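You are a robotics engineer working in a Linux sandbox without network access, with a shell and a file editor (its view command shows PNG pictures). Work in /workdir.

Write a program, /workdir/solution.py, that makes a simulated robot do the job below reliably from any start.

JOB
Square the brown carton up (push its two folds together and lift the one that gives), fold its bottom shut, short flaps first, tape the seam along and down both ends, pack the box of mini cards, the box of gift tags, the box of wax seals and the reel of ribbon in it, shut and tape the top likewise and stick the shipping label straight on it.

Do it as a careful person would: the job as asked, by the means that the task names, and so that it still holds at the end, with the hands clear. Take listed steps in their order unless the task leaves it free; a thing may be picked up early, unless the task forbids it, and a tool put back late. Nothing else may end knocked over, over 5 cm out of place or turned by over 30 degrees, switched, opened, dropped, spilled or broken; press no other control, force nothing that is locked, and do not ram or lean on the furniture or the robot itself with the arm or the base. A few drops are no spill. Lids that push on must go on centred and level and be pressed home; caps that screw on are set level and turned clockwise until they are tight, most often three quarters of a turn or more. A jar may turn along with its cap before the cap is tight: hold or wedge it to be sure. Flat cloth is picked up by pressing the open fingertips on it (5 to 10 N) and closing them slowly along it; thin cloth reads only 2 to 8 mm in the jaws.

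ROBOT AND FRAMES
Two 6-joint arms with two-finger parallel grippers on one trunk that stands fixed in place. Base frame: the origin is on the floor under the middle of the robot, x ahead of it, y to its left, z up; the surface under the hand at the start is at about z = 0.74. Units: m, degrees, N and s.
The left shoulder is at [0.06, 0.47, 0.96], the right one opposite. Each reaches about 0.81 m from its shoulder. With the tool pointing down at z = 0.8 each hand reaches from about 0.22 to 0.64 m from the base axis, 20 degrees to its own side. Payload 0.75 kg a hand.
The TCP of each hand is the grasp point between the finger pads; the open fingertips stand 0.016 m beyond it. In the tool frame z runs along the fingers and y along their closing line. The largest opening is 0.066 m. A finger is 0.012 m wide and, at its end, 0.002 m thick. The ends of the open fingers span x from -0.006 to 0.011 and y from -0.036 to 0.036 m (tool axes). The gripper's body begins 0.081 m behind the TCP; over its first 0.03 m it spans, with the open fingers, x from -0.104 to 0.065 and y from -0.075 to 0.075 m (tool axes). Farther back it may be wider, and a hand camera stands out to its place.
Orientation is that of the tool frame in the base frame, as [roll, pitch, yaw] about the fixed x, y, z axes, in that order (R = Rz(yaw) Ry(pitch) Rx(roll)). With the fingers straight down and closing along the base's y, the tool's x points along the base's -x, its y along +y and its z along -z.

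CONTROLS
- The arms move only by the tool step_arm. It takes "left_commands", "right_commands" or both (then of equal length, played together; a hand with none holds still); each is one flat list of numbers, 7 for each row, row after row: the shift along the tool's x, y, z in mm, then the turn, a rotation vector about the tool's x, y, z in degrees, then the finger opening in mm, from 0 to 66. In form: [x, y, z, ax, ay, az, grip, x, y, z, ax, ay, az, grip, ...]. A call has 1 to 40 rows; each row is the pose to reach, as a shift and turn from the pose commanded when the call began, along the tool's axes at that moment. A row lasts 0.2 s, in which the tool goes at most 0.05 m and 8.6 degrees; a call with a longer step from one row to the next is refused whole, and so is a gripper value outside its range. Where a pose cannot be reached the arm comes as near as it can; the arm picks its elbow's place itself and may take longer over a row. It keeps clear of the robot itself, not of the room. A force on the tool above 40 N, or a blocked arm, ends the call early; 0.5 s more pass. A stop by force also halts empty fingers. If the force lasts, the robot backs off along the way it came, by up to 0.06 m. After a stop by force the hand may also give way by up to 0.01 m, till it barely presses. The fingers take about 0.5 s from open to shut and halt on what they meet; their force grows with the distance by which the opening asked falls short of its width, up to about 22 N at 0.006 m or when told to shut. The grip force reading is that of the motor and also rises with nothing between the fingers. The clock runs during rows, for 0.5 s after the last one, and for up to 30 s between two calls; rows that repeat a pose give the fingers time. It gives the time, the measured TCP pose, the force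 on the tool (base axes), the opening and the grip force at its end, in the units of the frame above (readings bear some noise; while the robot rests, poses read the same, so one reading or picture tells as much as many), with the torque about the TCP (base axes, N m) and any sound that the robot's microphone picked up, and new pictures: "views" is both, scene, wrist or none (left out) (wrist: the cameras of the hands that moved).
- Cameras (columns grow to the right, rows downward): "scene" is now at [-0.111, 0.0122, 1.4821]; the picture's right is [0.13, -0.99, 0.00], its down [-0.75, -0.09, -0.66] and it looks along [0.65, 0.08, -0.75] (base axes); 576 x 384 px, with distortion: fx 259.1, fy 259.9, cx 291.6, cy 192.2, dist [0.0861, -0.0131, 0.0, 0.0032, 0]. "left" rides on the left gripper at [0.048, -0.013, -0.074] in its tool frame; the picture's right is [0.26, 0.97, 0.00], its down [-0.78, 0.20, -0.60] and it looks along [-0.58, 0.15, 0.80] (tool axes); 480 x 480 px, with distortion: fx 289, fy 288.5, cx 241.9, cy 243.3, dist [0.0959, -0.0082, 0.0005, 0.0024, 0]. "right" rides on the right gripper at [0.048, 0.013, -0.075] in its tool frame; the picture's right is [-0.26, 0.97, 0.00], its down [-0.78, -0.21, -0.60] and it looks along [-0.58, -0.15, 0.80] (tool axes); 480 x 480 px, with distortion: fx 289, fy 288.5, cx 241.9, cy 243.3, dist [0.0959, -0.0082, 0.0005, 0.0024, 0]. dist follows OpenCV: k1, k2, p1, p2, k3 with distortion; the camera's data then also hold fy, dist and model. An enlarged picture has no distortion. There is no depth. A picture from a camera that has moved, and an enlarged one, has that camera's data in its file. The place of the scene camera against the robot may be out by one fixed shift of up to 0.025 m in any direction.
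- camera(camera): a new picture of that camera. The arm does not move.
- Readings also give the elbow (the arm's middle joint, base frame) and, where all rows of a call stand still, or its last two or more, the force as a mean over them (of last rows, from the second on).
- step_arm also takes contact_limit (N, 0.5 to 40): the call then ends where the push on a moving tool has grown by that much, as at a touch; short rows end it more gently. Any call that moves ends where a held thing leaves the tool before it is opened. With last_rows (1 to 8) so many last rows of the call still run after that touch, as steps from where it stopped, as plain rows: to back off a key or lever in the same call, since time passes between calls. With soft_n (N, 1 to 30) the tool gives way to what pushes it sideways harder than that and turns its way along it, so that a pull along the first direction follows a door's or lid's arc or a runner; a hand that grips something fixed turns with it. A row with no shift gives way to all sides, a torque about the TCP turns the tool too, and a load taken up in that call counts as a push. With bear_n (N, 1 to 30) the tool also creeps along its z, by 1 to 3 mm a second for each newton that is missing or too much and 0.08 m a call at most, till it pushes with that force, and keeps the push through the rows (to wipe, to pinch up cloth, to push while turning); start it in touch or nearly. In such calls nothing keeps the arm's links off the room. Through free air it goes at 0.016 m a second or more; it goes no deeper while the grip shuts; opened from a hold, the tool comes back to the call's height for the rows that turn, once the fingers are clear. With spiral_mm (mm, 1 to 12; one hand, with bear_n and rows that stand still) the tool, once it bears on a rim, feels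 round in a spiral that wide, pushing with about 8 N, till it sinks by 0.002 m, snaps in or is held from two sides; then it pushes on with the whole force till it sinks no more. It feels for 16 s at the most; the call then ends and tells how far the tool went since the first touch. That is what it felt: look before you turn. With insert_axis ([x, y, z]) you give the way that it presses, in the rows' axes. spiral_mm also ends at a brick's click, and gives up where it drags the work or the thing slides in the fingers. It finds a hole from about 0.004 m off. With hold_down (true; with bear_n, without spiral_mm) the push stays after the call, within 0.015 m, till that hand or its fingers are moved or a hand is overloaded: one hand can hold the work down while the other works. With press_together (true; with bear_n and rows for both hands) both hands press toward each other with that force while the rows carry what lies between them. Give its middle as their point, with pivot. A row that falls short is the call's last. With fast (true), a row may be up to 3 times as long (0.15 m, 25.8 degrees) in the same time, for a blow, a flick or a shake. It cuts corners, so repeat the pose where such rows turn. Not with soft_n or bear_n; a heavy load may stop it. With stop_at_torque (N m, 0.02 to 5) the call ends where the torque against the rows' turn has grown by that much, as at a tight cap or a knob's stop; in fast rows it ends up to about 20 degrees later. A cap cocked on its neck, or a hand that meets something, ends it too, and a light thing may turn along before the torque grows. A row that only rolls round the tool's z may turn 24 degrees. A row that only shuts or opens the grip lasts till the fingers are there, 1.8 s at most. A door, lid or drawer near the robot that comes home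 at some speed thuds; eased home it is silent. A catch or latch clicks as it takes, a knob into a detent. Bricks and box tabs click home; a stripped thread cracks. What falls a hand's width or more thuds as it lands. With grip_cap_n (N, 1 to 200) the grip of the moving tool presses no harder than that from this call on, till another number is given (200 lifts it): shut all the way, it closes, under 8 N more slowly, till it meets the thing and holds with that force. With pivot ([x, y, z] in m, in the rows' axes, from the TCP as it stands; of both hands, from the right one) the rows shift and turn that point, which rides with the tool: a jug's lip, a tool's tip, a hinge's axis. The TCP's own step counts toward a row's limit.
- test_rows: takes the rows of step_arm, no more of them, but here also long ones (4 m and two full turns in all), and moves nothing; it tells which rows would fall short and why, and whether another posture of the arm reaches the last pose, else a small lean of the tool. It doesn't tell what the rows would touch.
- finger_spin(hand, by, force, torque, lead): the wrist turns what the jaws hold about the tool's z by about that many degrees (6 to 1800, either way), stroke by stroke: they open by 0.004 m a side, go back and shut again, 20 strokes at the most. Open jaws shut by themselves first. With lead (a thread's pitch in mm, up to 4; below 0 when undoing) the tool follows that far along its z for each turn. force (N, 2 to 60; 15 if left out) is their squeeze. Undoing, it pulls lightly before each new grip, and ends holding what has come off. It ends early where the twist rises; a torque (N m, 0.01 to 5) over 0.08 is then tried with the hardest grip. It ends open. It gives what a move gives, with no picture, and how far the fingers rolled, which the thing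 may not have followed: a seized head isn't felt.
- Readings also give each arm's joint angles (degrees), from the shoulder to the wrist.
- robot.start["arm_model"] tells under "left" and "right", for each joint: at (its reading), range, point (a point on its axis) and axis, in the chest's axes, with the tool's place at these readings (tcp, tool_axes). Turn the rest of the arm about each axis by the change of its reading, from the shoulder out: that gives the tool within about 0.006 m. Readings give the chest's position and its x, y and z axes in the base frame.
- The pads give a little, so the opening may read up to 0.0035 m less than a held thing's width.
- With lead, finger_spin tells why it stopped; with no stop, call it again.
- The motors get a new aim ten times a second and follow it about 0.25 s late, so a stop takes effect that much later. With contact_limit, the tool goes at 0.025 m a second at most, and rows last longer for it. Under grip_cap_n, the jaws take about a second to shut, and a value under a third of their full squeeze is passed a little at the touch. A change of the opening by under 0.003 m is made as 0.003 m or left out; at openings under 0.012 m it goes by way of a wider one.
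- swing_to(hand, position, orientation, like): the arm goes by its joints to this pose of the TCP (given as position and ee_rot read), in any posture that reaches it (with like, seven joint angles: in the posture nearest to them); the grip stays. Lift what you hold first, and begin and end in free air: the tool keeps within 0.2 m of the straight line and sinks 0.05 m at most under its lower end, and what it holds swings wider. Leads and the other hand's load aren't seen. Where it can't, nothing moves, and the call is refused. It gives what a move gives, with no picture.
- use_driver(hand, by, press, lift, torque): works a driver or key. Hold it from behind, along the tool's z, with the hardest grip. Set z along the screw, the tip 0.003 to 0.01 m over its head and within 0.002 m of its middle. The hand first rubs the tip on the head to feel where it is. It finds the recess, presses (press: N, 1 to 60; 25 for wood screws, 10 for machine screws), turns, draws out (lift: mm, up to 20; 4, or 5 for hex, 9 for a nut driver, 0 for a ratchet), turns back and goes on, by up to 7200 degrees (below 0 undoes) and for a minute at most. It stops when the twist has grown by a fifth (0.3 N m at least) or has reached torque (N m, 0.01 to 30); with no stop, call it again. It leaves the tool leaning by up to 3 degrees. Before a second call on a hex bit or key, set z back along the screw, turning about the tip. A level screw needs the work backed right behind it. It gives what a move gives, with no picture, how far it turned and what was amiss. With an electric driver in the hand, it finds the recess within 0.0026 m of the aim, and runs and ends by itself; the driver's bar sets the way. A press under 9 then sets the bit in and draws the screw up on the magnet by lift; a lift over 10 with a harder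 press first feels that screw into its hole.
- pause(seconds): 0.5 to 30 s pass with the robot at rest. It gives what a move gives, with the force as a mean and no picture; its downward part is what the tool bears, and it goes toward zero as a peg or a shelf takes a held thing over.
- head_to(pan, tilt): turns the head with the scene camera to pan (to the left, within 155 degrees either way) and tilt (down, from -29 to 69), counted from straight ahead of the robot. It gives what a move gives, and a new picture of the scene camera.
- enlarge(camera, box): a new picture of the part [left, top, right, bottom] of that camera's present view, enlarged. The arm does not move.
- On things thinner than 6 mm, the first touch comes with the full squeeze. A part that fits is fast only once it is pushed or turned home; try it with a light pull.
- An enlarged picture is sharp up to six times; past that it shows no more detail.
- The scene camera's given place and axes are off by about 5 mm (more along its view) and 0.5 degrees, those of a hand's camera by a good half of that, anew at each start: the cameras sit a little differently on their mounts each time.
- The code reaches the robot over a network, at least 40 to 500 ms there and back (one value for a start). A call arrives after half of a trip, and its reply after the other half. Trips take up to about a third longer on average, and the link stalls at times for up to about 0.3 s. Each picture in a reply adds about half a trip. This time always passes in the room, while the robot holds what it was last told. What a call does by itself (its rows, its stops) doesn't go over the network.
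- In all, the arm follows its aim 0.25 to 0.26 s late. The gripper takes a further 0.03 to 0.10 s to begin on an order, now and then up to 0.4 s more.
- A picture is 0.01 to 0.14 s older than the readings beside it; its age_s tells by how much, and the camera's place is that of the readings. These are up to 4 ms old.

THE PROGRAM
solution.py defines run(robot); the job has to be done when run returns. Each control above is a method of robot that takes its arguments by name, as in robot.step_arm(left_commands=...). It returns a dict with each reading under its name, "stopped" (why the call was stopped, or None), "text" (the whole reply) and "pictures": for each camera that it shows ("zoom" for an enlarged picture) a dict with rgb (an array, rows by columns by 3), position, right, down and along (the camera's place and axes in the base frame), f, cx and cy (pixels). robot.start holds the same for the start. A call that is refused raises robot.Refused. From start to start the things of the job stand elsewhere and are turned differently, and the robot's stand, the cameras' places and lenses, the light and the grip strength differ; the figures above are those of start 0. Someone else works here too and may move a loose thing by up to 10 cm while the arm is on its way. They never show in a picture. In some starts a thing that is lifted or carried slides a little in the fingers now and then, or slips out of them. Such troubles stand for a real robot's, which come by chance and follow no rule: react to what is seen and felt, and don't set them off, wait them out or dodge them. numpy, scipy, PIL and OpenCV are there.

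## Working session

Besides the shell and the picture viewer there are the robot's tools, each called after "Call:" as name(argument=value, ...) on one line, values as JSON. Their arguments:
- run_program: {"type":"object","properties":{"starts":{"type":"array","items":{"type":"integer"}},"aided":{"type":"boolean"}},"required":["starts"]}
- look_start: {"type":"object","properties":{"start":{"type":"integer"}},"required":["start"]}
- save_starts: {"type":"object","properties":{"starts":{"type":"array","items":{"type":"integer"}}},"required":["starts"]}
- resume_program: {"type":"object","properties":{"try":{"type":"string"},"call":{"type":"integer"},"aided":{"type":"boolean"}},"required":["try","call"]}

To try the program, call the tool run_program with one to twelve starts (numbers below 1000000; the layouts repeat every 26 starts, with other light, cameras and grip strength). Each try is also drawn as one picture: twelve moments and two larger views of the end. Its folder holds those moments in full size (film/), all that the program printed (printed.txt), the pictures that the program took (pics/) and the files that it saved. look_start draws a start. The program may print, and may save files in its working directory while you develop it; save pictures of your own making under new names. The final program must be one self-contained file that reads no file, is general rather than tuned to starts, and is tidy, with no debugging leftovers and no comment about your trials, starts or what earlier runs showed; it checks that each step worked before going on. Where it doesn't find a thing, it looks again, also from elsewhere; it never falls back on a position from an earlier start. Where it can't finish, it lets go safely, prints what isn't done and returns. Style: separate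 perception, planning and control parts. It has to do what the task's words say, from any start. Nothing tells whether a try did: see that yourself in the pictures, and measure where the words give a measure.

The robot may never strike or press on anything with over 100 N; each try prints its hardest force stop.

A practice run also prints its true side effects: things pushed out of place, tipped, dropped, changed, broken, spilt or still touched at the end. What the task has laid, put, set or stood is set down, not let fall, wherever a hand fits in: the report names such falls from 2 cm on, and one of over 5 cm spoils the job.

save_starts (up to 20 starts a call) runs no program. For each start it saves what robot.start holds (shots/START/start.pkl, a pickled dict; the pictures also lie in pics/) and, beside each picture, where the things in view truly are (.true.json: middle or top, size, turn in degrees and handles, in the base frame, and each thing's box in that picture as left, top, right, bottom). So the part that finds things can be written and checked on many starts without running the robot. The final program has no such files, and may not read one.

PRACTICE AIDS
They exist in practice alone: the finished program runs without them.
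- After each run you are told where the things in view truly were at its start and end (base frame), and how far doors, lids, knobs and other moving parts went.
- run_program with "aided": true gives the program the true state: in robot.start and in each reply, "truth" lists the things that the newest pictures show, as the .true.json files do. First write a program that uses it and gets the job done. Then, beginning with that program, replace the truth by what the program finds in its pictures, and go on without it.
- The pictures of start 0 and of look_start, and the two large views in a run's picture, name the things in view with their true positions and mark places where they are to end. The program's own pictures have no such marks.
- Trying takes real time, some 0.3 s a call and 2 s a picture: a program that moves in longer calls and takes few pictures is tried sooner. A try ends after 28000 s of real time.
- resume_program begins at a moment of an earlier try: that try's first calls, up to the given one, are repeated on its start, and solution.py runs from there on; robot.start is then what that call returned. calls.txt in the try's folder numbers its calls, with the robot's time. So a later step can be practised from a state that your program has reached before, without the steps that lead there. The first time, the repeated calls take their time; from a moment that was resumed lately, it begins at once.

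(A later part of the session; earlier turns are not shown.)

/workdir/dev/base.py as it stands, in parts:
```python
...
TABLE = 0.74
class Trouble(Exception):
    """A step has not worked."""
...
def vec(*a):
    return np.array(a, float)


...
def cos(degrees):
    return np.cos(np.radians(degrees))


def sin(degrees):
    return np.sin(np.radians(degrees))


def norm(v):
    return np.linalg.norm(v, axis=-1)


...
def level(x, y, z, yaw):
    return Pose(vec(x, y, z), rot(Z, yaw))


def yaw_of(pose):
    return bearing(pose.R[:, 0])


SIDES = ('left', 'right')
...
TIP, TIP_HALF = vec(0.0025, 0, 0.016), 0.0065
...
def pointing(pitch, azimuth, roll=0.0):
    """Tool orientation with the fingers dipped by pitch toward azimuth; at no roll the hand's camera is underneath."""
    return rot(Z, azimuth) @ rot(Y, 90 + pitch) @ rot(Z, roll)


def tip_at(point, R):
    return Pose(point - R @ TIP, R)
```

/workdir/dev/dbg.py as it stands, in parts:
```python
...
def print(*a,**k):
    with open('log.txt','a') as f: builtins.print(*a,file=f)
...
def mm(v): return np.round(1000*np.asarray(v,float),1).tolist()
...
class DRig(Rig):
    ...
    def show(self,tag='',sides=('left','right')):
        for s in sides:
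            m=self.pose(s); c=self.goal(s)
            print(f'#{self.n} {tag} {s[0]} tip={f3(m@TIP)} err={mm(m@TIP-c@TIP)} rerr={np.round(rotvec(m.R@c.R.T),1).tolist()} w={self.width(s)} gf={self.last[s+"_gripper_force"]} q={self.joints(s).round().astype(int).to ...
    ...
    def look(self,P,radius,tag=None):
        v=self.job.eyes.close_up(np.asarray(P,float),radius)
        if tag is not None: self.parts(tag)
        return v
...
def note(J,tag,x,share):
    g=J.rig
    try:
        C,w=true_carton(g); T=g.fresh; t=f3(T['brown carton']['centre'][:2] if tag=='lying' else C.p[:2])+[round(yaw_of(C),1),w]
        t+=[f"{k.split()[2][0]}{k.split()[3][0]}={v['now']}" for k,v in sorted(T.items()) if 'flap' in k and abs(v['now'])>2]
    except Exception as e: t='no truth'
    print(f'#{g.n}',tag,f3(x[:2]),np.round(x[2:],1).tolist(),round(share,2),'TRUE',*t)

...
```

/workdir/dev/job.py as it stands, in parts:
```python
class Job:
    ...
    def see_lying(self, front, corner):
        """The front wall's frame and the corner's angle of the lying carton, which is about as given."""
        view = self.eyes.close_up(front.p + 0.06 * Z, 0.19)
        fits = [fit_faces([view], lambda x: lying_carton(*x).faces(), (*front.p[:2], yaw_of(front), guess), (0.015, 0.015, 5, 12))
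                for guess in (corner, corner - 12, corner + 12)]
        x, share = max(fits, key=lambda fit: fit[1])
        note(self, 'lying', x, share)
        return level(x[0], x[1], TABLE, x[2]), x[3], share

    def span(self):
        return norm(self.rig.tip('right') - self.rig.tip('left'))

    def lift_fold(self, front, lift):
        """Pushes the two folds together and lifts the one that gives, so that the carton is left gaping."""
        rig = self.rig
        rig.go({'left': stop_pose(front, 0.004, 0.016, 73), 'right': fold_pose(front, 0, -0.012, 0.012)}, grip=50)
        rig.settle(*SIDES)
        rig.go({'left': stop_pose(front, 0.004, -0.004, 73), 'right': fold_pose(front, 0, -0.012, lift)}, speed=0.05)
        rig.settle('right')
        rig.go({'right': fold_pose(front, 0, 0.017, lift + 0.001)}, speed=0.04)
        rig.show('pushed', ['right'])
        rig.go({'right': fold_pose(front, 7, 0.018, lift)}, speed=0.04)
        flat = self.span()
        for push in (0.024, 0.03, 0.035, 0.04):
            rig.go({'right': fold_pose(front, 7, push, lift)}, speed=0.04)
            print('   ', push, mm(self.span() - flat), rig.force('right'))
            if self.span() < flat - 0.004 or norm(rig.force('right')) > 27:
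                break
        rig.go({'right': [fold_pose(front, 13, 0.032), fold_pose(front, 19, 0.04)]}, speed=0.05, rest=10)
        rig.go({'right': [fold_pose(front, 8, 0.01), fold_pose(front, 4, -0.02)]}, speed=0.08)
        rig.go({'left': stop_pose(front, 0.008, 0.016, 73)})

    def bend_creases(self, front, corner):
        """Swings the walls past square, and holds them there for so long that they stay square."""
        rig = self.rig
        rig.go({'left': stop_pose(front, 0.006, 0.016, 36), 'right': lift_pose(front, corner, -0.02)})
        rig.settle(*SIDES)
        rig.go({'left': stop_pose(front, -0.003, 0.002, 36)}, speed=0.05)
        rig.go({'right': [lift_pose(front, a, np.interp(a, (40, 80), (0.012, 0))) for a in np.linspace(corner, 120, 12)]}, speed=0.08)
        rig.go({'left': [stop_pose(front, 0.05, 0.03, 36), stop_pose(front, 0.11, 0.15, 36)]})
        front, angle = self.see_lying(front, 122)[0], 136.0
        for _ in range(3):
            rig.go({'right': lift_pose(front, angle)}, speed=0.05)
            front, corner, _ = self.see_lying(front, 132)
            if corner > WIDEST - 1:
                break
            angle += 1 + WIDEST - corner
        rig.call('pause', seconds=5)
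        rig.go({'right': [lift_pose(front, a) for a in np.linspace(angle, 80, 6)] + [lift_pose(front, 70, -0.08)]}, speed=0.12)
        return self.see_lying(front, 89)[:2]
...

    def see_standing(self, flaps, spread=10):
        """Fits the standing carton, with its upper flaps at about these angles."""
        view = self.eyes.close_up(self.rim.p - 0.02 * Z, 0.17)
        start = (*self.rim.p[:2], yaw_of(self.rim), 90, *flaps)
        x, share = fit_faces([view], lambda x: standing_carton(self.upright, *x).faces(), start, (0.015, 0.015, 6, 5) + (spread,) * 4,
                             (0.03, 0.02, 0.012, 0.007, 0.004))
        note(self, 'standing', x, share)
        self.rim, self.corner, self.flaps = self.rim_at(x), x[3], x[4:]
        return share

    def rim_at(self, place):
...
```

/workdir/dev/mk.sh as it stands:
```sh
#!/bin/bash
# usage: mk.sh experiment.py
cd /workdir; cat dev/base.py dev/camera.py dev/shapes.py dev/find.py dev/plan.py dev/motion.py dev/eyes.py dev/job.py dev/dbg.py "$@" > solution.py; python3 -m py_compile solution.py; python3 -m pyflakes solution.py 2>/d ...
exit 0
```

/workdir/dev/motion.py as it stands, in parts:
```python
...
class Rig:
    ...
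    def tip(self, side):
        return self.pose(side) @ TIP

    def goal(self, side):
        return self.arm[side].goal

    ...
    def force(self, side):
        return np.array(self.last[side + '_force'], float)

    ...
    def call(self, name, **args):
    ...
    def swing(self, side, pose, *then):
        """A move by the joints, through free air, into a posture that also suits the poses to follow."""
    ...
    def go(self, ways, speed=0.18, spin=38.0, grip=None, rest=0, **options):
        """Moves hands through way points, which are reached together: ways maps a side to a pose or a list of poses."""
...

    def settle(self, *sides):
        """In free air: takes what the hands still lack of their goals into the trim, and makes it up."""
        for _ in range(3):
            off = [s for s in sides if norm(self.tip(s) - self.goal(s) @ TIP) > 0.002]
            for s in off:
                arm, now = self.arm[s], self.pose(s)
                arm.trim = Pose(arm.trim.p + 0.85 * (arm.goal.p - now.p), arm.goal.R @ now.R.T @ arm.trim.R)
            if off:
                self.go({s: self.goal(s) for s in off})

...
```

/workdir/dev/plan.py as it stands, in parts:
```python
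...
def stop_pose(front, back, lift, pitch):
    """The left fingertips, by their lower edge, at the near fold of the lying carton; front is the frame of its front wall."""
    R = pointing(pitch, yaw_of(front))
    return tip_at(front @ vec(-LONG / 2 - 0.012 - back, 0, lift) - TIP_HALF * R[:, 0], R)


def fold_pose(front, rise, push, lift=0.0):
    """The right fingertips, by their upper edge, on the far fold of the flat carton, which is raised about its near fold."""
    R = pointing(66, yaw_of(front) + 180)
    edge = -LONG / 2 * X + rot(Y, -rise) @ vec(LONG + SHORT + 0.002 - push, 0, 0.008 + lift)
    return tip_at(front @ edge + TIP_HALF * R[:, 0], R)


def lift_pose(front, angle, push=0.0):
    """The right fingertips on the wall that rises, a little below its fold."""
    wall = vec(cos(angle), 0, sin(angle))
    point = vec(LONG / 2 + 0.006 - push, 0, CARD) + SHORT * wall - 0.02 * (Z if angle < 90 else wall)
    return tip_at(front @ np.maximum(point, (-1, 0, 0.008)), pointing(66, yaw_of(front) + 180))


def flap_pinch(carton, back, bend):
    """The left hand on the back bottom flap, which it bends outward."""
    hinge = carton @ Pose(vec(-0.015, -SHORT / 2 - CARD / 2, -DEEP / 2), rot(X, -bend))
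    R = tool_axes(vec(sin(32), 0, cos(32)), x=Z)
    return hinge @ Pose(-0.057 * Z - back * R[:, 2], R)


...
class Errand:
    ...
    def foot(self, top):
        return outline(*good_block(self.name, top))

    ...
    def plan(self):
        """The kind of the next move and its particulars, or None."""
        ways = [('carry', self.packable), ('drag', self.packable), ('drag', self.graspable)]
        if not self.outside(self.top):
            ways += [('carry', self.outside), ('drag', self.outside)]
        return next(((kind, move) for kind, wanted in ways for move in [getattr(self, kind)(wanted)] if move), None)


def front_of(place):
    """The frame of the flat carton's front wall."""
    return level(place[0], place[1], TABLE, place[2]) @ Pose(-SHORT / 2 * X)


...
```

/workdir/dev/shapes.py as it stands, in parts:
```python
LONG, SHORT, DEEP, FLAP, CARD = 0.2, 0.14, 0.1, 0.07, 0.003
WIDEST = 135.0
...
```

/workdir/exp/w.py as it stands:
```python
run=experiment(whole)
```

View /workdir/out/m.png

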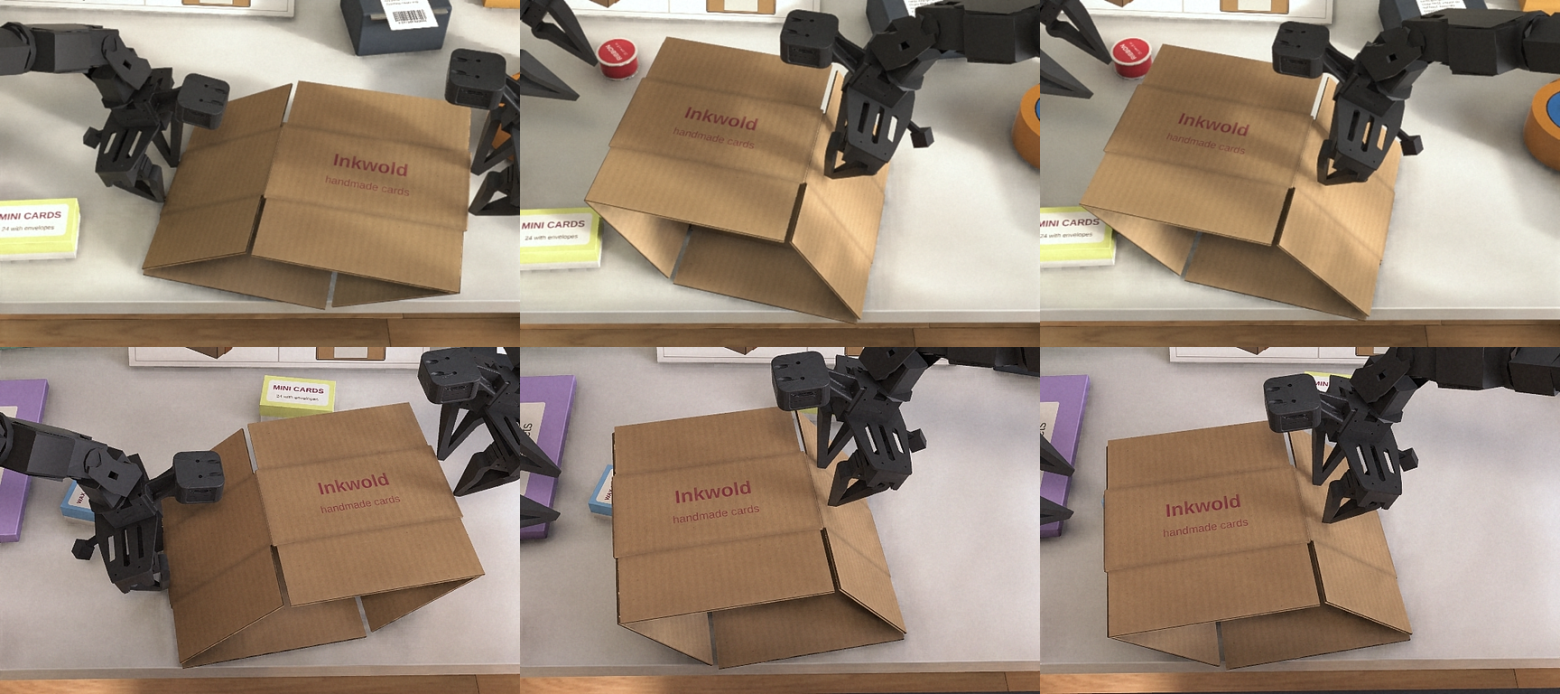

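```bash
cd /workdir && python3 - <<'E'
s=open('dev/plan.py').read()
old=s[s.index("def lift_pose"):s.index("def flap_pinch")]
new='''def lift_pose(front, angle, radius=0.126):
    """The right fingertips, by their upper edge, on the wall that rises, or pressing its fold toward its foot."""
    R = pointing(66, yaw_of(front) + 180)
    return tip_at(front @ vec(LONG / 2 + radius * cos(angle), 0, CARD + radius * sin(angle)) + TIP_HALF * R[:, 0], R)


'''
s=s.replace(old,new)
open('dev/plan.py','w').write(s)
s=open('dev/job.py').read()
old=s[s.index("    def span(self)"):s.index("    def see_standing")]
new='''    def span(self):
        return norm(self.rig.tip('right') - self.rig.tip('left'))

    def lift_fold(self, front, lift):
        """Pushes the two folds together and lifts the one that gives. Tells whether the carton has opened."""
        rig = self.rig
        rig.go({'left': stop_pose(front, 0.004, 0.016, 73), 'right': fold_pose(front, 0, -0.012, 0.012)}, grip=50)
        rig.settle(*SIDES)
        rig.go({'left': stop_pose(front, 0.004, -0.004, 73), 'right': [fold_pose(front, 0, push, lift) for push in (-0.012, -0.003)]}, speed=0.04)
        rig.show('near', ['right'])
        rig.settle('right', within=0.0012)
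        rig.show('near', ['right'])
        rig.go({'right': [fold_pose(front, 0, 0.007, lift), fold_pose(front, 0, 0.016, lift + 0.004)]}, speed=0.03)
        rig.show('pushed', ['right'])
        rig.go({'right': fold_pose(front, 7, 0.017)}, speed=0.04)
        flat = self.span()
        for push in (0.022, 0.027, 0.032, 0.036, 0.04):
            rig.go({'right': fold_pose(front, 7, push)}, speed=0.04)
            print('   ', push, mm(self.span() - flat), rig.force('right'))
            if self.span() < flat - 0.0025 or norm(rig.force('right')) > 32:
                break
        rig.go({'right': fold_pose(front, 15, 0.04 if self.span() < flat - 0.0025 else push)}, speed=0.05)
        print('   ', mm(self.span() - flat), rig.force('right'))
        if self.span() < flat - 0.009:
            return True
        rig.go({'right': [fold_pose(front, 1, 0.014), fold_pose(front, 0, -0.015, 0.004)]}, speed=0.06)
        return False

    def bend_creases(self, front):
        """Swings the walls past square, and holds them there for so long that they stay square."""
        rig = self.rig
        rig.go({'right': [lift_pose(front, a) for a in (46, 54, 62)]}, speed=0.08)
        rig.show('62', ['right']); print(rig.force('right')); rig.look(front.p, 0.2, '62')
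        rig.go({'left': stop_pose(front, -0.002, 0, 38)})
        rig.go({'right': [lift_pose(front, a) for a in range(70, 121, 10)]}, speed=0.08)
        rig.show('120', ['right']); print(rig.force('right'))
        rig.go({'left': [stop_pose(front, 0.05, 0.03, 38), stop_pose(front, 0.11, 0.15, 38)]})
        front, angle = self.see_lying(front, 122)[0], 136.0
        for _ in range(3):
            rig.go({'right': lift_pose(front, angle)}, speed=0.05)
            rig.show('135', ['right']); print(rig.force('right'))
            front, corner = self.see_lying(front, 132)
            if corner > WIDEST - 1:
                break
            angle += 1 + WIDEST - corner
        rig.call('pause', seconds=5)
        rig.go({'right': [lift_pose(front, a) for a in np.linspace(angle, 70, 7)] + [lift_pose(front, 45, 0.22)]}, speed=0.12)
        return self.see_lying(front, 89)

    def square(self, place):
        rig, front = self.rig, front_of(place)
        rig.swing('left', stop_pose(front, 0.02, 0.12, 73), *(stop_pose(front, 0, 0, pitch) for pitch in (73, 60, 48, 36)))
        rig.swing('right', fold_pose(front, 0, -0.02, 0.12), *(lift_pose(front, a) for a in range(0, 151, 15)))
        for lift in (0, 0.0015, -0.001, 0.001, 0.002, 0):
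            if self.lift_fold(front, lift):
                return self.bend_creases(self.see_lying(front, 36)[0])
            front = self.see_lying(front, 3)[0]
        raise Trouble('the fold does not rise')

'''
s=s.replace(old,new)
s=s.replace("""        return level(x[0], x[1], TABLE, x[2]), x[3], share
""","""        if share < 0.55:
            raise Trouble('the carton does not lie as it should')
        return level(x[0], x[1], TABLE, x[2]), x[3]
""")
s=s.replace("""        note(self, 'standing', x, share)
""","""        note(self, 'standing', x, share)
        if share < 0.4:
            raise Trouble('the carton does not stand as it should')
""")
open('dev/job.py','w').write(s)
s=open('dev/motion.py').read()
s=s.replace("def settle(self, *sides):","def settle(self, *sides, within=0.002):").replace("self.goal(s) @ TIP) > 0.002]","self.goal(s) @ TIP) > within]")
open('dev/motion.py','w').write(s)
E
grep -h " standing " runs/07[6-9]*/log.txt runs/08[0-3]*/log.txt | awk '{for(i=1;i<=NF;i++) if($i=="TRUE") print $(i-1)}' | sort -n | tr '\n' ' '; dev/mk.sh exp/w.py
```

```text
0.48 0.57 0.64 0.66 0.66 0.69 0.69 0.69 0.7 0.74 0.74 0.74 0.74 0.74 0.75 0.75 0.76 0.76 0.77 0.77 0.77 0.78 0.79 0.8 0.8 0.8 0.81 0.81 0.85 
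```

Call:
run_program(starts=[9,2,0], aided=true)

```text
start 9: the program ran to its end; ended at 423 s after 230 calls; force stops 0; side effects: order right is still touched; order left is still touched; order does not stay where it was left; picture: runs/087_start9/film.png
truly, at the start (base frame, m): brown carton middle [0.472, 0.007, 0.741], turned -80.0 degrees; box of mini cards middle [0.378, 0.234, 0.757], turned -88.0 degrees; brown carton inside top [0.428, 0.0, 0.813], turned -80.0 degrees; box of gift tags middle [0.469, 0.345, 0.754], turned -128.0 degrees; box of wax seals middle [0.37, 0.419, 0.755], turned 40.0 degrees; reel of ribbon middle [0.664, 0.202, 0.754], turned 37.0 degrees; shipping label middle [0.69, -0.204, 0.815], turned -83.0 degrees; brown carton left wall middle [0.466, 0.037, 0.747], turned to 2.0 degrees (shut 90.0, open 0.0); brown carton left bottom flap middle [0.386, 0.023, 0.747], turned to 0.0 degrees (shut 90.0, open 0.0); brown carton front bottom flap middle [0.388, -0.008, 0.741], turned to 0.0 degrees (shut 90.0, open 0.0); brown carton left top flap middle [0.547, 0.051, 0.747], turned to 0.0 degrees (shut 90.0, open 0.0); brown carton back bottom flap middle [0.412, -0.145, 0.75], turned to 0.0 degrees (shut 90.0, open 0.0); brown carton front top flap middle [0.556, 0.022, 0.741], turned to 0.0 degrees (shut 90.0, open 0.0); brown carton back wall middle [0.496, -0.131, 0.75], turned to 178.0 degrees (shut 90.0, open 0.0); pack of tissue paper middle [0.585, 0.5, 0.748], turned 2.0 degrees; brown carton back top flap middle [0.58, -0.116, 0.75], turned to 0.0 degrees (shut 90.0, open 0.0)
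truly, at the end (base frame, m): brown carton middle [0.424, -0.002, 0.901], turned -86.0 degrees; box of mini cards middle [0.378, 0.237, 0.757], turned -86.0 degrees; brown carton inside top [0.435, 0.001, 0.818], turned -86.0 degrees; box of gift tags middle [0.469, 0.345, 0.754], turned -128.0 degrees; box of wax seals middle [0.37, 0.419, 0.755], turned 40.0 degrees; reel of ribbon middle [0.664, 0.202, 0.754], turned 37.0 degrees; shipping label middle [0.69, -0.204, 0.815], turned -83.0 degrees; brown carton left wall middle [0.387, 0.096, 0.838], turned to 87.3 degrees (shut 90.0, open 0.0); brown carton right wall middle [0.402, -0.107, 0.834], turned to 87.2 degrees (shut 90.0, open 0.0); brown carton left top flap middle [0.313, 0.09, 0.873], turned to -0.0 degrees (shut 90.0, open 0.0); brown carton right top flap middle [0.328, -0.113, 0.868], turned to 0.0 degrees (shut 90.0, open 0.0); brown carton left bottom flap middle [0.433, 0.064, 0.82], turned to 89.9 degrees (shut 90.0, open 0.0); brown carton right bottom flap middle [0.44, -0.068, 0.814], turned to 91.4 degrees (shut 90.0, open 0.0); brown carton front bottom flap middle [0.454, 0.002, 0.848], turned to 90.2 degrees (shut 90.0, open 0.0); brown carton back bottom flap middle [0.425, -0.005, 0.783], turned to 90.3 degrees (shut 90.0, open 0.0); brown carton back wall middle [0.365, -0.009, 0.771], turned to 92.8 degrees (shut 90.0, open 0.0)
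truly, parts that move: brown carton left wall turns from 90 (shut) to 0 (open) degrees: 2 at the start, 2 to 135 on the way, 87.3 at the end; brown carton left bottom flap turns from 90 (shut) to 0 (open) degrees: 0 at the start, 0 to 159.4 on the way, 89.9 at the end; brown carton front bottom flap turns from 90 (shut) to 0 (open) degrees: 0 at the start, 0 to 90.4 on the way, 90.2 at the end; brown carton left top flap turns from 90 (shut) to 0 (open) degrees: 0 at the start, 0 to 0 on the way, -0 at the end; brown carton back bottom flap turns from 90 (shut) to 0 (open) degrees: 0 at the start, -7.9 to 90.4 on the way, 90.3 at the end; brown carton front top flap turns from 90 (shut) to 0 (open) degrees: 0 at the start, 0 to 3.3 on the way, 0.8 at the end; brown carton back wall turns from 90 (shut) to 0 (open) degrees: 178 at the start, 45 to 178 on the way, 92.8 at the end; brown carton back top flap turns from 90 (shut) to 0 (open) degrees: 0 at the start, -0.9 to 1.9 on the way, 1.9 at the end

start 2: the program ran to its end; ended at 258 s after 129 calls; force stops 1, the hardest at 40 N; side effects: order right is still touched; order back is still touched; order left is still touched; picture: runs/087_start2/film.png
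truly, at the start (base frame, m): brown carton middle [0.431, -0.012, 0.741], turned -78.0 degrees; box of mini cards middle [0.506, 0.183, 0.757], turned 76.0 degrees; brown carton inside top [0.387, -0.021, 0.813], turned -78.0 degrees; box of gift tags middle [0.63, 0.075, 0.754], turned 83.0 degrees; box of wax seals middle [0.334, 0.332, 0.755], turned 154.0 degrees; reel of ribbon middle [0.564, 0.314, 0.754], turned -2.0 degrees; shipping label middle [0.729, -0.285, 0.815], turned -64.0 degrees; brown carton back bottom flap middle [0.377, -0.167, 0.75], turned to 0.0 degrees (shut 90.0, open 0.0); brown carton back wall middle [0.461, -0.148, 0.75], turned to 178.0 degrees (shut 90.0, open 0.0); brown carton front bottom flap middle [0.347, -0.03, 0.741], turned to 0.0 degrees (shut 90.0, open 0.0); brown carton back top flap middle [0.544, -0.13, 0.75], turned to 0.0 degrees (shut 90.0, open 0.0); brown carton left bottom flap middle [0.344, 0.0, 0.747], turned to 0.0 degrees (shut 90.0, open 0.0); blue tape gun middle [0.466, -0.328, 0.769], turned 13.0 degrees; brown carton left wall middle [0.424, 0.018, 0.747], turned to 2.0 degrees (shut 90.0, open 0.0); brown carton front top flap middle [0.514, 0.007, 0.741], turned to 0.0 degrees (shut 90.0, open 0.0); brown carton left top flap middle [0.504, 0.035, 0.747], turned to 0.0 degrees (shut 90.0, open 0.0)
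truly, at the end (base frame, m): brown carton middle [0.399, 0.061, 0.742], turned -98.0 degrees; box of mini cards middle [0.306, 0.445, 0.757], turned 179.0 degrees; brown carton inside top [0.355, 0.067, 0.813], turned -98.0 degrees; box of gift tags middle [0.581, 0.156, 0.754], turned 83.0 degrees; box of wax seals middle [0.334, 0.332, 0.755], turned 154.0 degrees; reel of ribbon middle [0.564, 0.314, 0.754], turned -2.0 degrees; shipping label middle [0.729, -0.285, 0.815], turned -64.0 degrees; brown carton left wall middle [0.406, 0.11, 0.793], turned to 43.3 degrees (shut 90.0, open 0.0); brown carton right wall middle [0.378, -0.09, 0.79], turned to 43.3 degrees (shut 90.0, open 0.0); brown carton left bottom flap middle [0.325, 0.122, 0.793], turned to 0.0 degrees (shut 90.0, open 0.0); brown carton left top flap middle [0.487, 0.099, 0.793], turned to 0.0 degrees (shut 90.0, open 0.0); brown carton back wall middle [0.385, -0.04, 0.841], turned to 136.7 degrees (shut 90.0, open 0.0); brown carton right top flap middle [0.459, -0.101, 0.79], turned to 0.0 degrees (shut 90.0, open 0.0); brown carton right bottom flap middle [0.297, -0.079, 0.79], turned to 0.0 degrees (shut 90.0, open 0.0); brown carton back top flap middle [0.47, -0.052, 0.841], turned to 0.0 degrees (shut 90.0, open 0.0); brown carton front bottom flap middle [0.314, 0.073, 0.742], turned to 0.1 degrees (shut 90.0, open 0.0)
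truly, parts that move: brown carton back bottom flap turns from 90 (shut) to 0 (open) degrees: 0 at the start, 0 to 0 on the way, 0 at the end; brown carton back wall turns from 90 (shut) to 0 (open) degrees: 178 at the start, 136.4 to 178 on the way, 136.7 at the end; brown carton front bottom flap turns from 90 (shut) to 0 (open) degrees: 0 at the start, 0 to 0.1 on the way, 0.1 at the end; brown carton back top flap turns from 90 (shut) to 0 (open) degrees: 0 at the start, 0 to 0 on the way, 0 at the end; brown carton left bottom flap turns from 90 (shut) to 0 (open) degrees: 0 at the start, 0 to 0 on the way, 0 at the end; brown carton left wall turns from 90 (shut) to 0 (open) degrees: 2 at the start, 2 to 43.6 on the way, 43.3 at the end; brown carton front top flap turns from 90 (shut) to 0 (open) degrees: 0 at the start, 0 to 0 on the way, 0 at the end; brown carton left top flap turns from 90 (shut) to 0 (open) degrees: 0 at the start, 0 to 0 on the way, 0 at the end

start 0: the program ran to its end; ended at 310 s after 144 calls; force stops 0; side effects: none; picture: runs/087_start0/film.png
truly, at the start (base frame, m): brown carton middle [0.319, -0.035, 0.741], turned -62.0 degrees; box of mini cards middle [0.415, 0.158, 0.757], turned 94.0 degrees; brown carton inside top [0.279, -0.056, 0.813], turned -62.0 degrees; box of gift tags middle [0.316, 0.251, 0.754], turned 62.0 degrees; box of wax seals middle [0.575, 0.158, 0.755], turned -81.0 degrees; reel of ribbon middle [0.528, -0.03, 0.754], turned -16.0 degrees; shipping label middle [0.63, -0.294, 0.815], turned -82.0 degrees; brown carton back wall middle [0.383, -0.159, 0.75], turned to 178.0 degrees (shut 90.0, open 0.0); brown carton back bottom flap middle [0.308, -0.199, 0.75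], turned to 0.0 degrees (shut 90.0, open 0.0); brown carton left wall middle [0.305, -0.008, 0.747], turned to 2.0 degrees (shut 90.0, open 0.0); brown carton front bottom flap middle [0.243, -0.075, 0.741], turned to 0.0 degrees (shut 90.0, open 0.0); brown carton back top flap middle [0.459, -0.12, 0.75], turned to 0.0 degrees (shut 90.0, open 0.0); brown carton left bottom flap middle [0.232, -0.047, 0.747], turned to 0.0 degrees (shut 90.0, open 0.0); brown carton front top flap middle [0.394, 0.004, 0.741], turned to 0.0 degrees (shut 90.0, open 0.0); brown carton left top flap middle [0.377, 0.03, 0.747], turned to 0.0 degrees (shut 90.0, open 0.0)
truly, at the end (base frame, m): brown carton middle [0.418, -0.01, 0.741], turned -89.0 degrees; box of mini cards middle [0.276, 0.42, 0.757], turned 90.0 degrees; brown carton inside top [0.373, -0.011, 0.813], turned -89.0 degrees; box of gift tags middle [0.316, 0.251, 0.754], turned 62.0 degrees; box of wax seals middle [0.575, 0.158, 0.755], turned -81.0 degrees; reel of ribbon middle [0.491, -0.299, 0.754], turned -106.0 degrees; shipping label middle [0.63, -0.294, 0.815], turned -82.0 degrees; brown carton left wall middle [0.417, 0.02, 0.747], turned to 2.0 degrees (shut 90.0, open 0.0); brown carton back wall middle [0.421, -0.15, 0.75], turned to 178.0 degrees (shut 90.0, open 0.0); brown carton front top flap middle [0.503, -0.008, 0.742], turned to 0.1 degrees (shut 90.0, open 0.0); brown carton front bottom flap middle [0.332, -0.012, 0.742], turned to 0.1 degrees (shut 90.0, open 0.0); brown carton left top flap middle [0.499, 0.022, 0.747], turned to 0.0 degrees (shut 90.0, open 0.0); brown carton left bottom flap middle [0.335, 0.018, 0.747], turned to 0.0 degrees (shut 90.0, open 0.0); brown carton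 back top flap middle [0.506, -0.148, 0.75], turned to 0.0 degrees (shut 90.0, open 0.0); brown carton back bottom flap middle [0.335, -0.152, 0.75], turned to 0.0 degrees (shut 90.0, open 0.0); brown carton right bottom flap middle [0.339, -0.182, 0.744], turned to 0.0 degrees (shut 90.0, open 0.0)
truly, parts that move: brown carton back wall turns from 90 (shut) to 0 (open) degrees: 178 at the start, 178 to 178 on the way, 178 at the end; brown carton back bottom flap turns from 90 (shut) to 0 (open) degrees: 0 at the start, 0 to 0 on the way, 0 at the end; brown carton left wall turns from 90 (shut) to 0 (open) degrees: 2 at the start, 2 to 2 on the way, 2 at the end; brown carton front bottom flap turns from 90 (shut) to 0 (open) degrees: 0 at the start, 0 to 0.1 on the way, 0.1 at the end; brown carton back top flap turns from 90 (shut) to 0 (open) degrees: 0 at the start, 0 to 0 on the way, 0 at the end; brown carton left bottom flap turns from 90 (shut) to 0 (open) degrees: 0 at the start, 0 to 0 on the way, 0 at the end; brown carton front top flap turns from 90 (shut) to 0 (open) degrees: 0 at the start, 0 to 0.1 on the way, 0.1 at the end; brown carton left top flap turns from 90 (shut) to 0 (open) degrees: 0 at the start, 0 to 0 on the way, 0 at the end
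```

```bash
cd /workdir && ls dev exp && wc -l dev/*.py && cat dev/lg.sh && dev/lg.sh 87 9 | tail -60
```

```text
dev:
base.py
camera.py
clear.py
crop.py
dbg.py
dry.py
eyes.py
far.py
find.py
geo.py
gunrep.py
job.py
layouts.pkl
lg.sh
maps.py
mk.sh
mm.py
montage.py
motion.py
plan.py
shapes.py
tidy_test.py
tips.py
tools.py
walls.py

exp:
a1.py
a2.py
a20.py
a21.py
a22.py
a23.py
a24.py
a25.py
a3.py
a4.py
a5.py
a6.py
a7.py
a8.py
a9.py
b1.py
b2.py
c1.py
e1.py
e10.py
e11.py
e12.py
e13.py
e14.py
e15.py
e16.py
e17.py
e18.py
e19.py
e2.py
e20.py
e21.py
e22.py
e23.py
e24.py
e25.py
e26.py
e27.py
e28.py
e29.py
e3.py
e30.py
e4.py
e5.py
e6.py
e7.py
e8.py
e9.py
w.py
   196 dev/base.py
    75 dev/camera.py
    48 dev/clear.py
    10 dev/crop.py
   142 dev/dbg.py
    54 dev/dry.py
    26 dev/eyes.py
     8 dev/far.py
   217 dev/find.py
    72 dev/geo.py
    23 dev/gunrep.py
   503 dev/job.py
    19 dev/maps.py
    24 dev/mm.py
    15 dev/montage.py
   134 dev/motion.py
   383 dev/plan.py
   109 dev/shapes.py
    48 dev/tidy_test.py
    12 dev/tips.py
    45 dev/tools.py
    10 dev/walls.py
  2173 total
#!/bin/bash
n=$(ls /workdir/runs | tail -1 | cut -c1-3); [ -n "$1" ] && n=$(printf %03d $1)
for d in /workdir/runs/${n}_start${2:-*}; do echo "== $d"; grep -v '^calibration' $d/log.txt | cut -c1-260; done
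#99 135 r tip=[0.4134, -0.0346, 0.8274] err=[3.8, -3.2, -0.5] rerr=[-0.5, -0.3, 0.1] w=0.0494 gf=0.1 q=[45, 36, 82, 23, 42, -45]
[ -9.1 -12.6   6.8]
#100 lying [0.4119, -0.0119] [-99.9, 135.2] 0.89 TRUE 0.417 -0.009 -100.4 135.0
#103 lying [0.4127, -0.0027] [-99.6, 90.3] 0.86 TRUE 0.417 -0.001 -100.4 90.8
#111 pinch l tip=[0.3231, 0.0181, 0.896] err=[-1.6, -3.6, 1.3] rerr=[-0.3, -0.6, -0.3] w=0.0025 gf=21.1 q=[72, 27, 125, -147, 54, 80]
#120 standing [0.3635, -0.0369] [-49.7, 90.5, -0.0, -0.2, -0.9, 1.3] 0.77 TRUE 0.3672 -0.0336 -49.5 88.9
=== short from call 120 t=215.7
#126 short l tip=[0.3327, -0.0014, 0.9126] err=[0.4, -1.1, 5.3] rerr=[-0.9, -0.5, 0.1] w=0.0 gf=16.4 q=[66, 17, 115, 50, -18, -43]
#126 short r tip=[0.3939, -0.0741, 0.9112] err=[-0.8, -0.5, 3.9] rerr=[0.3, -0.3, -0.1] w=0.0 gf=15.7 q=[28, 41, 72, 61, 85, -114]
#130 standing [0.3647, -0.0403] [-49.3, 91.8, -0.3, 44.8, -1.6, 46.0] 0.8 TRUE 0.3687 -0.0372 -49.5 88.2 lb=45.6 rb=46.0
#135 pliers l tip=[0.2949, 0.021, 0.8762] err=[-0.7, -0.7, 4.7] rerr=[-0.9, -0.4, 0.0] w=0.0456 gf=0.1 q=[62, 34, 73, 1, 70, -80]
#142 standing [0.3559, -0.0359] [-46.7, 93.2, -1.0, 44.2, -1.3, 100.9] 0.73 TRUE 0.3616 -0.0318 -47.0 87.2 rb=45.7
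#146 pliers r tip=[0.4265, -0.0938, 0.8745] err=[-1.3, 0.8, 3.0] rerr=[0.9, -0.4, -0.0] w=0.0467 gf=0.1 q=[44, 36, 69, 5, 70, 4]
  #148 step_arm stopped=stopped in row 2 (right hand): the held thing left the tool; the commanded pose is now the []
#154 standing [0.3683, -0.0393] [-43.9, 92.6, 0.2, 90.3, -1.4, 94.2] 0.73 TRUE 0.372 -0.0349 -44.2 87.5 rb=91.7
=== long from call 154 t=270.2
#162 standing [0.3669, -0.0372] [-43.9, 92.9, 87.4, 92.0, 86.0, 92.0] 0.58 TRUE 0.3716 -0.0355 -44.6 87.2 bb=85.8 fb=90.3 ft=3.1 lb=90.1 rb=91.7
#165 hold l tip=[0.4034, -0.076, 0.918] err=[4.1, -4.1, 27.5] rerr=[-2.8, -0.4, 1.2] w=0.0655 gf=0.0 q=[44, 45, 66, 64, 54, -97]
#165 hold r tip=[0.3484, -0.0628, 0.9171] err=[2.3, -0.4, 8.6] rerr=[0.9, -1.1, -0.1] w=0.0 gf=16.3 q=[58, 9, 124, -124, 13, 138]
#168 standing [0.3683, -0.0372] [-44.7, 92.1, 90.2, 92.0, 89.6, 92.0] 0.68 TRUE 0.3726 -0.0345 -44.6 87.2 bb=89.3 fb=90.4 ft=2.1 lb=90.1 rb=91.6
=== tape from call 168 t=292.5
gun 0.93 [0.4861, -0.3595] 6.3
again 0.83 [0.2, -0.0, 0.0]
grip 0.6475709858120547 [41.4271 -0.0892 -0.0084]
grip 0.5692997226846754 [42.2014 -0.0881 -0.0075]
#188 in kin roller [-89.6, -3.3, -50.2] w 0.0232 F [-13.0, 19.0, 1.0] carton [372.6, -34.5] -44.6 bb=89.5 bt=0.1 fb=90.4 ft=2.1 TRUE roller [-111.5, -1.7, -53.6] beta 12.7 side -1.0 turn -1.8 
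  #190 step_arm stopped=None ['heard: rip']
  #191 step_arm stopped=None ['heard: rip']
#192 top kin roller [-58.7, 0.7, 15.8] w 0.0218 F [-7.0, 13.0, 12.0] carton [372.6, -34.5] -44.6 bb=90.2 bt=-0.1 fb=90.4 ft=2.2 TRUE roller [-57.9, 0.0, 10.9] beta 4.0 side 1.0 turn 4.3 heard: ripheard: rip
  #195 step_arm stopped=None ['heard: rip, rip, rip, rip, rip']
#196 end kin roller [92.7, 2.8, 15.5] w 0.0218 F [-2.0, 9.0, 8.0] carton [372.6, -34.5] -44.6 bb=90.4 bt=0.1 fb=90.4 TRUE roller [93.8, 0.0, 11.2] beta 3.6 side 1.0 turn 2.8 heard: rip, rip, rip, rip, rip
  #200 step_arm stopped=None ['heard: rip']
#201 in kin roller [108.2, -0.1, -16.2] w 0.0232 F [23.0, 14.0, -7.0] carton [374.6, -32.5] -44.6 bb=90.4 bt=1.9 fb=90.3 TRUE roller [118.3, 2.2, -43.2] beta 62.1 side -1.0 turn 0.4 heard: rip
  #202 step_arm stopped=None ['heard: rip']
#203 down kin roller [106.8, -1.6, -30.4] w 0.0235 F [8.0, 1.0, 2.0] carton [374.6, -32.5] -44.6 bb=90.4 bt=1.9 fb=90.3 TRUE roller [118.2, -0.1, -59.4] beta 61.4 side 1.0 turn 2.2 heard: rip
#205 tilt kin roller [105.9, 2.3, -38.4] w 0.0241 F [11.0, 15.0, 2.0] carton [374.6, -32.5] -44.6 bb=90.4 bt=1.9 fb=90.2 TRUE roller [137.4, -2.5, -53.7] beta 19.1 side 1.0 turn 9.8 
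  #206 step_arm stopped=None ['heard: snap']
grip 0.4742280166698954 [17.64   -0.0958 -0.0031]
#212 over tcp in gun [-97.8, -23.3, -10.4] psi 20.1 y [-0.04, 1.0, 0.06] roller [0.6544, -0.3962, 0.7727] w 0.0218
#221 standing [0.3692, -0.0354] [-44.5, 92.4, 90.1, 92.0, 89.8, 92.0] 0.69 TRUE 0.3736 -0.0325 -44.6 87.2 fb=90.2 rb=91.6
=== turn from call 221 t=397.8
  #230 step_arm stopped=None ['right hand out of reach, approached as far as the arm can: row 15 (row 15: joint 6 at its end (1 is at the sho']
   rig.go({s: ways[s][1:-1] for s in SIDES}, speed=0.07, spin=25)
    ~~~~~~^^^^^^^^^^^^^^^^^^^^^^^^^^^^^^^^^^^^^^^^^^^^^^^^^^^^^^^^
  File "solution.py", line 1095, in go
    self.play({s: [(w[i].toward(w[i + 1], t), self.grip[s] if grip is None else grip) for i, t in stops]
    ~~~~~~~~~^^^^^^^^^^^^^^^^^^^^^^^^^^^^^^^^^^^^^^^^^^^^^^^^^^^^^^^^^^^^^^^^^^^^^^^^^^^^^^^^^^^^^^^^^^^
               for s, w in ways.items()}, **options)
               ^^^^^^^^^^^^^^^^^^^^^^^^^^^^^^^^^^^^^
  File "solution.py", line 1703, in play
    return super().play(tracks,**o)
           ~~~~~~~~~~~~^^^^^^^^^^^^
  File "solution.py", line 1082, in play
    self.check(reply, tracks)
    ~~~~~~~~~~^^^^^^^^^^^^^^^
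  File "solution.py", line 1060, in check
    raise (Slipped if 'left the tool' in why else Stopped)('an arm was stopped: ' + why.split(';')[0])
<run_path>.Stopped: an arm was stopped: out of reach

wall 921 s, sim 422.6 calls 230
```

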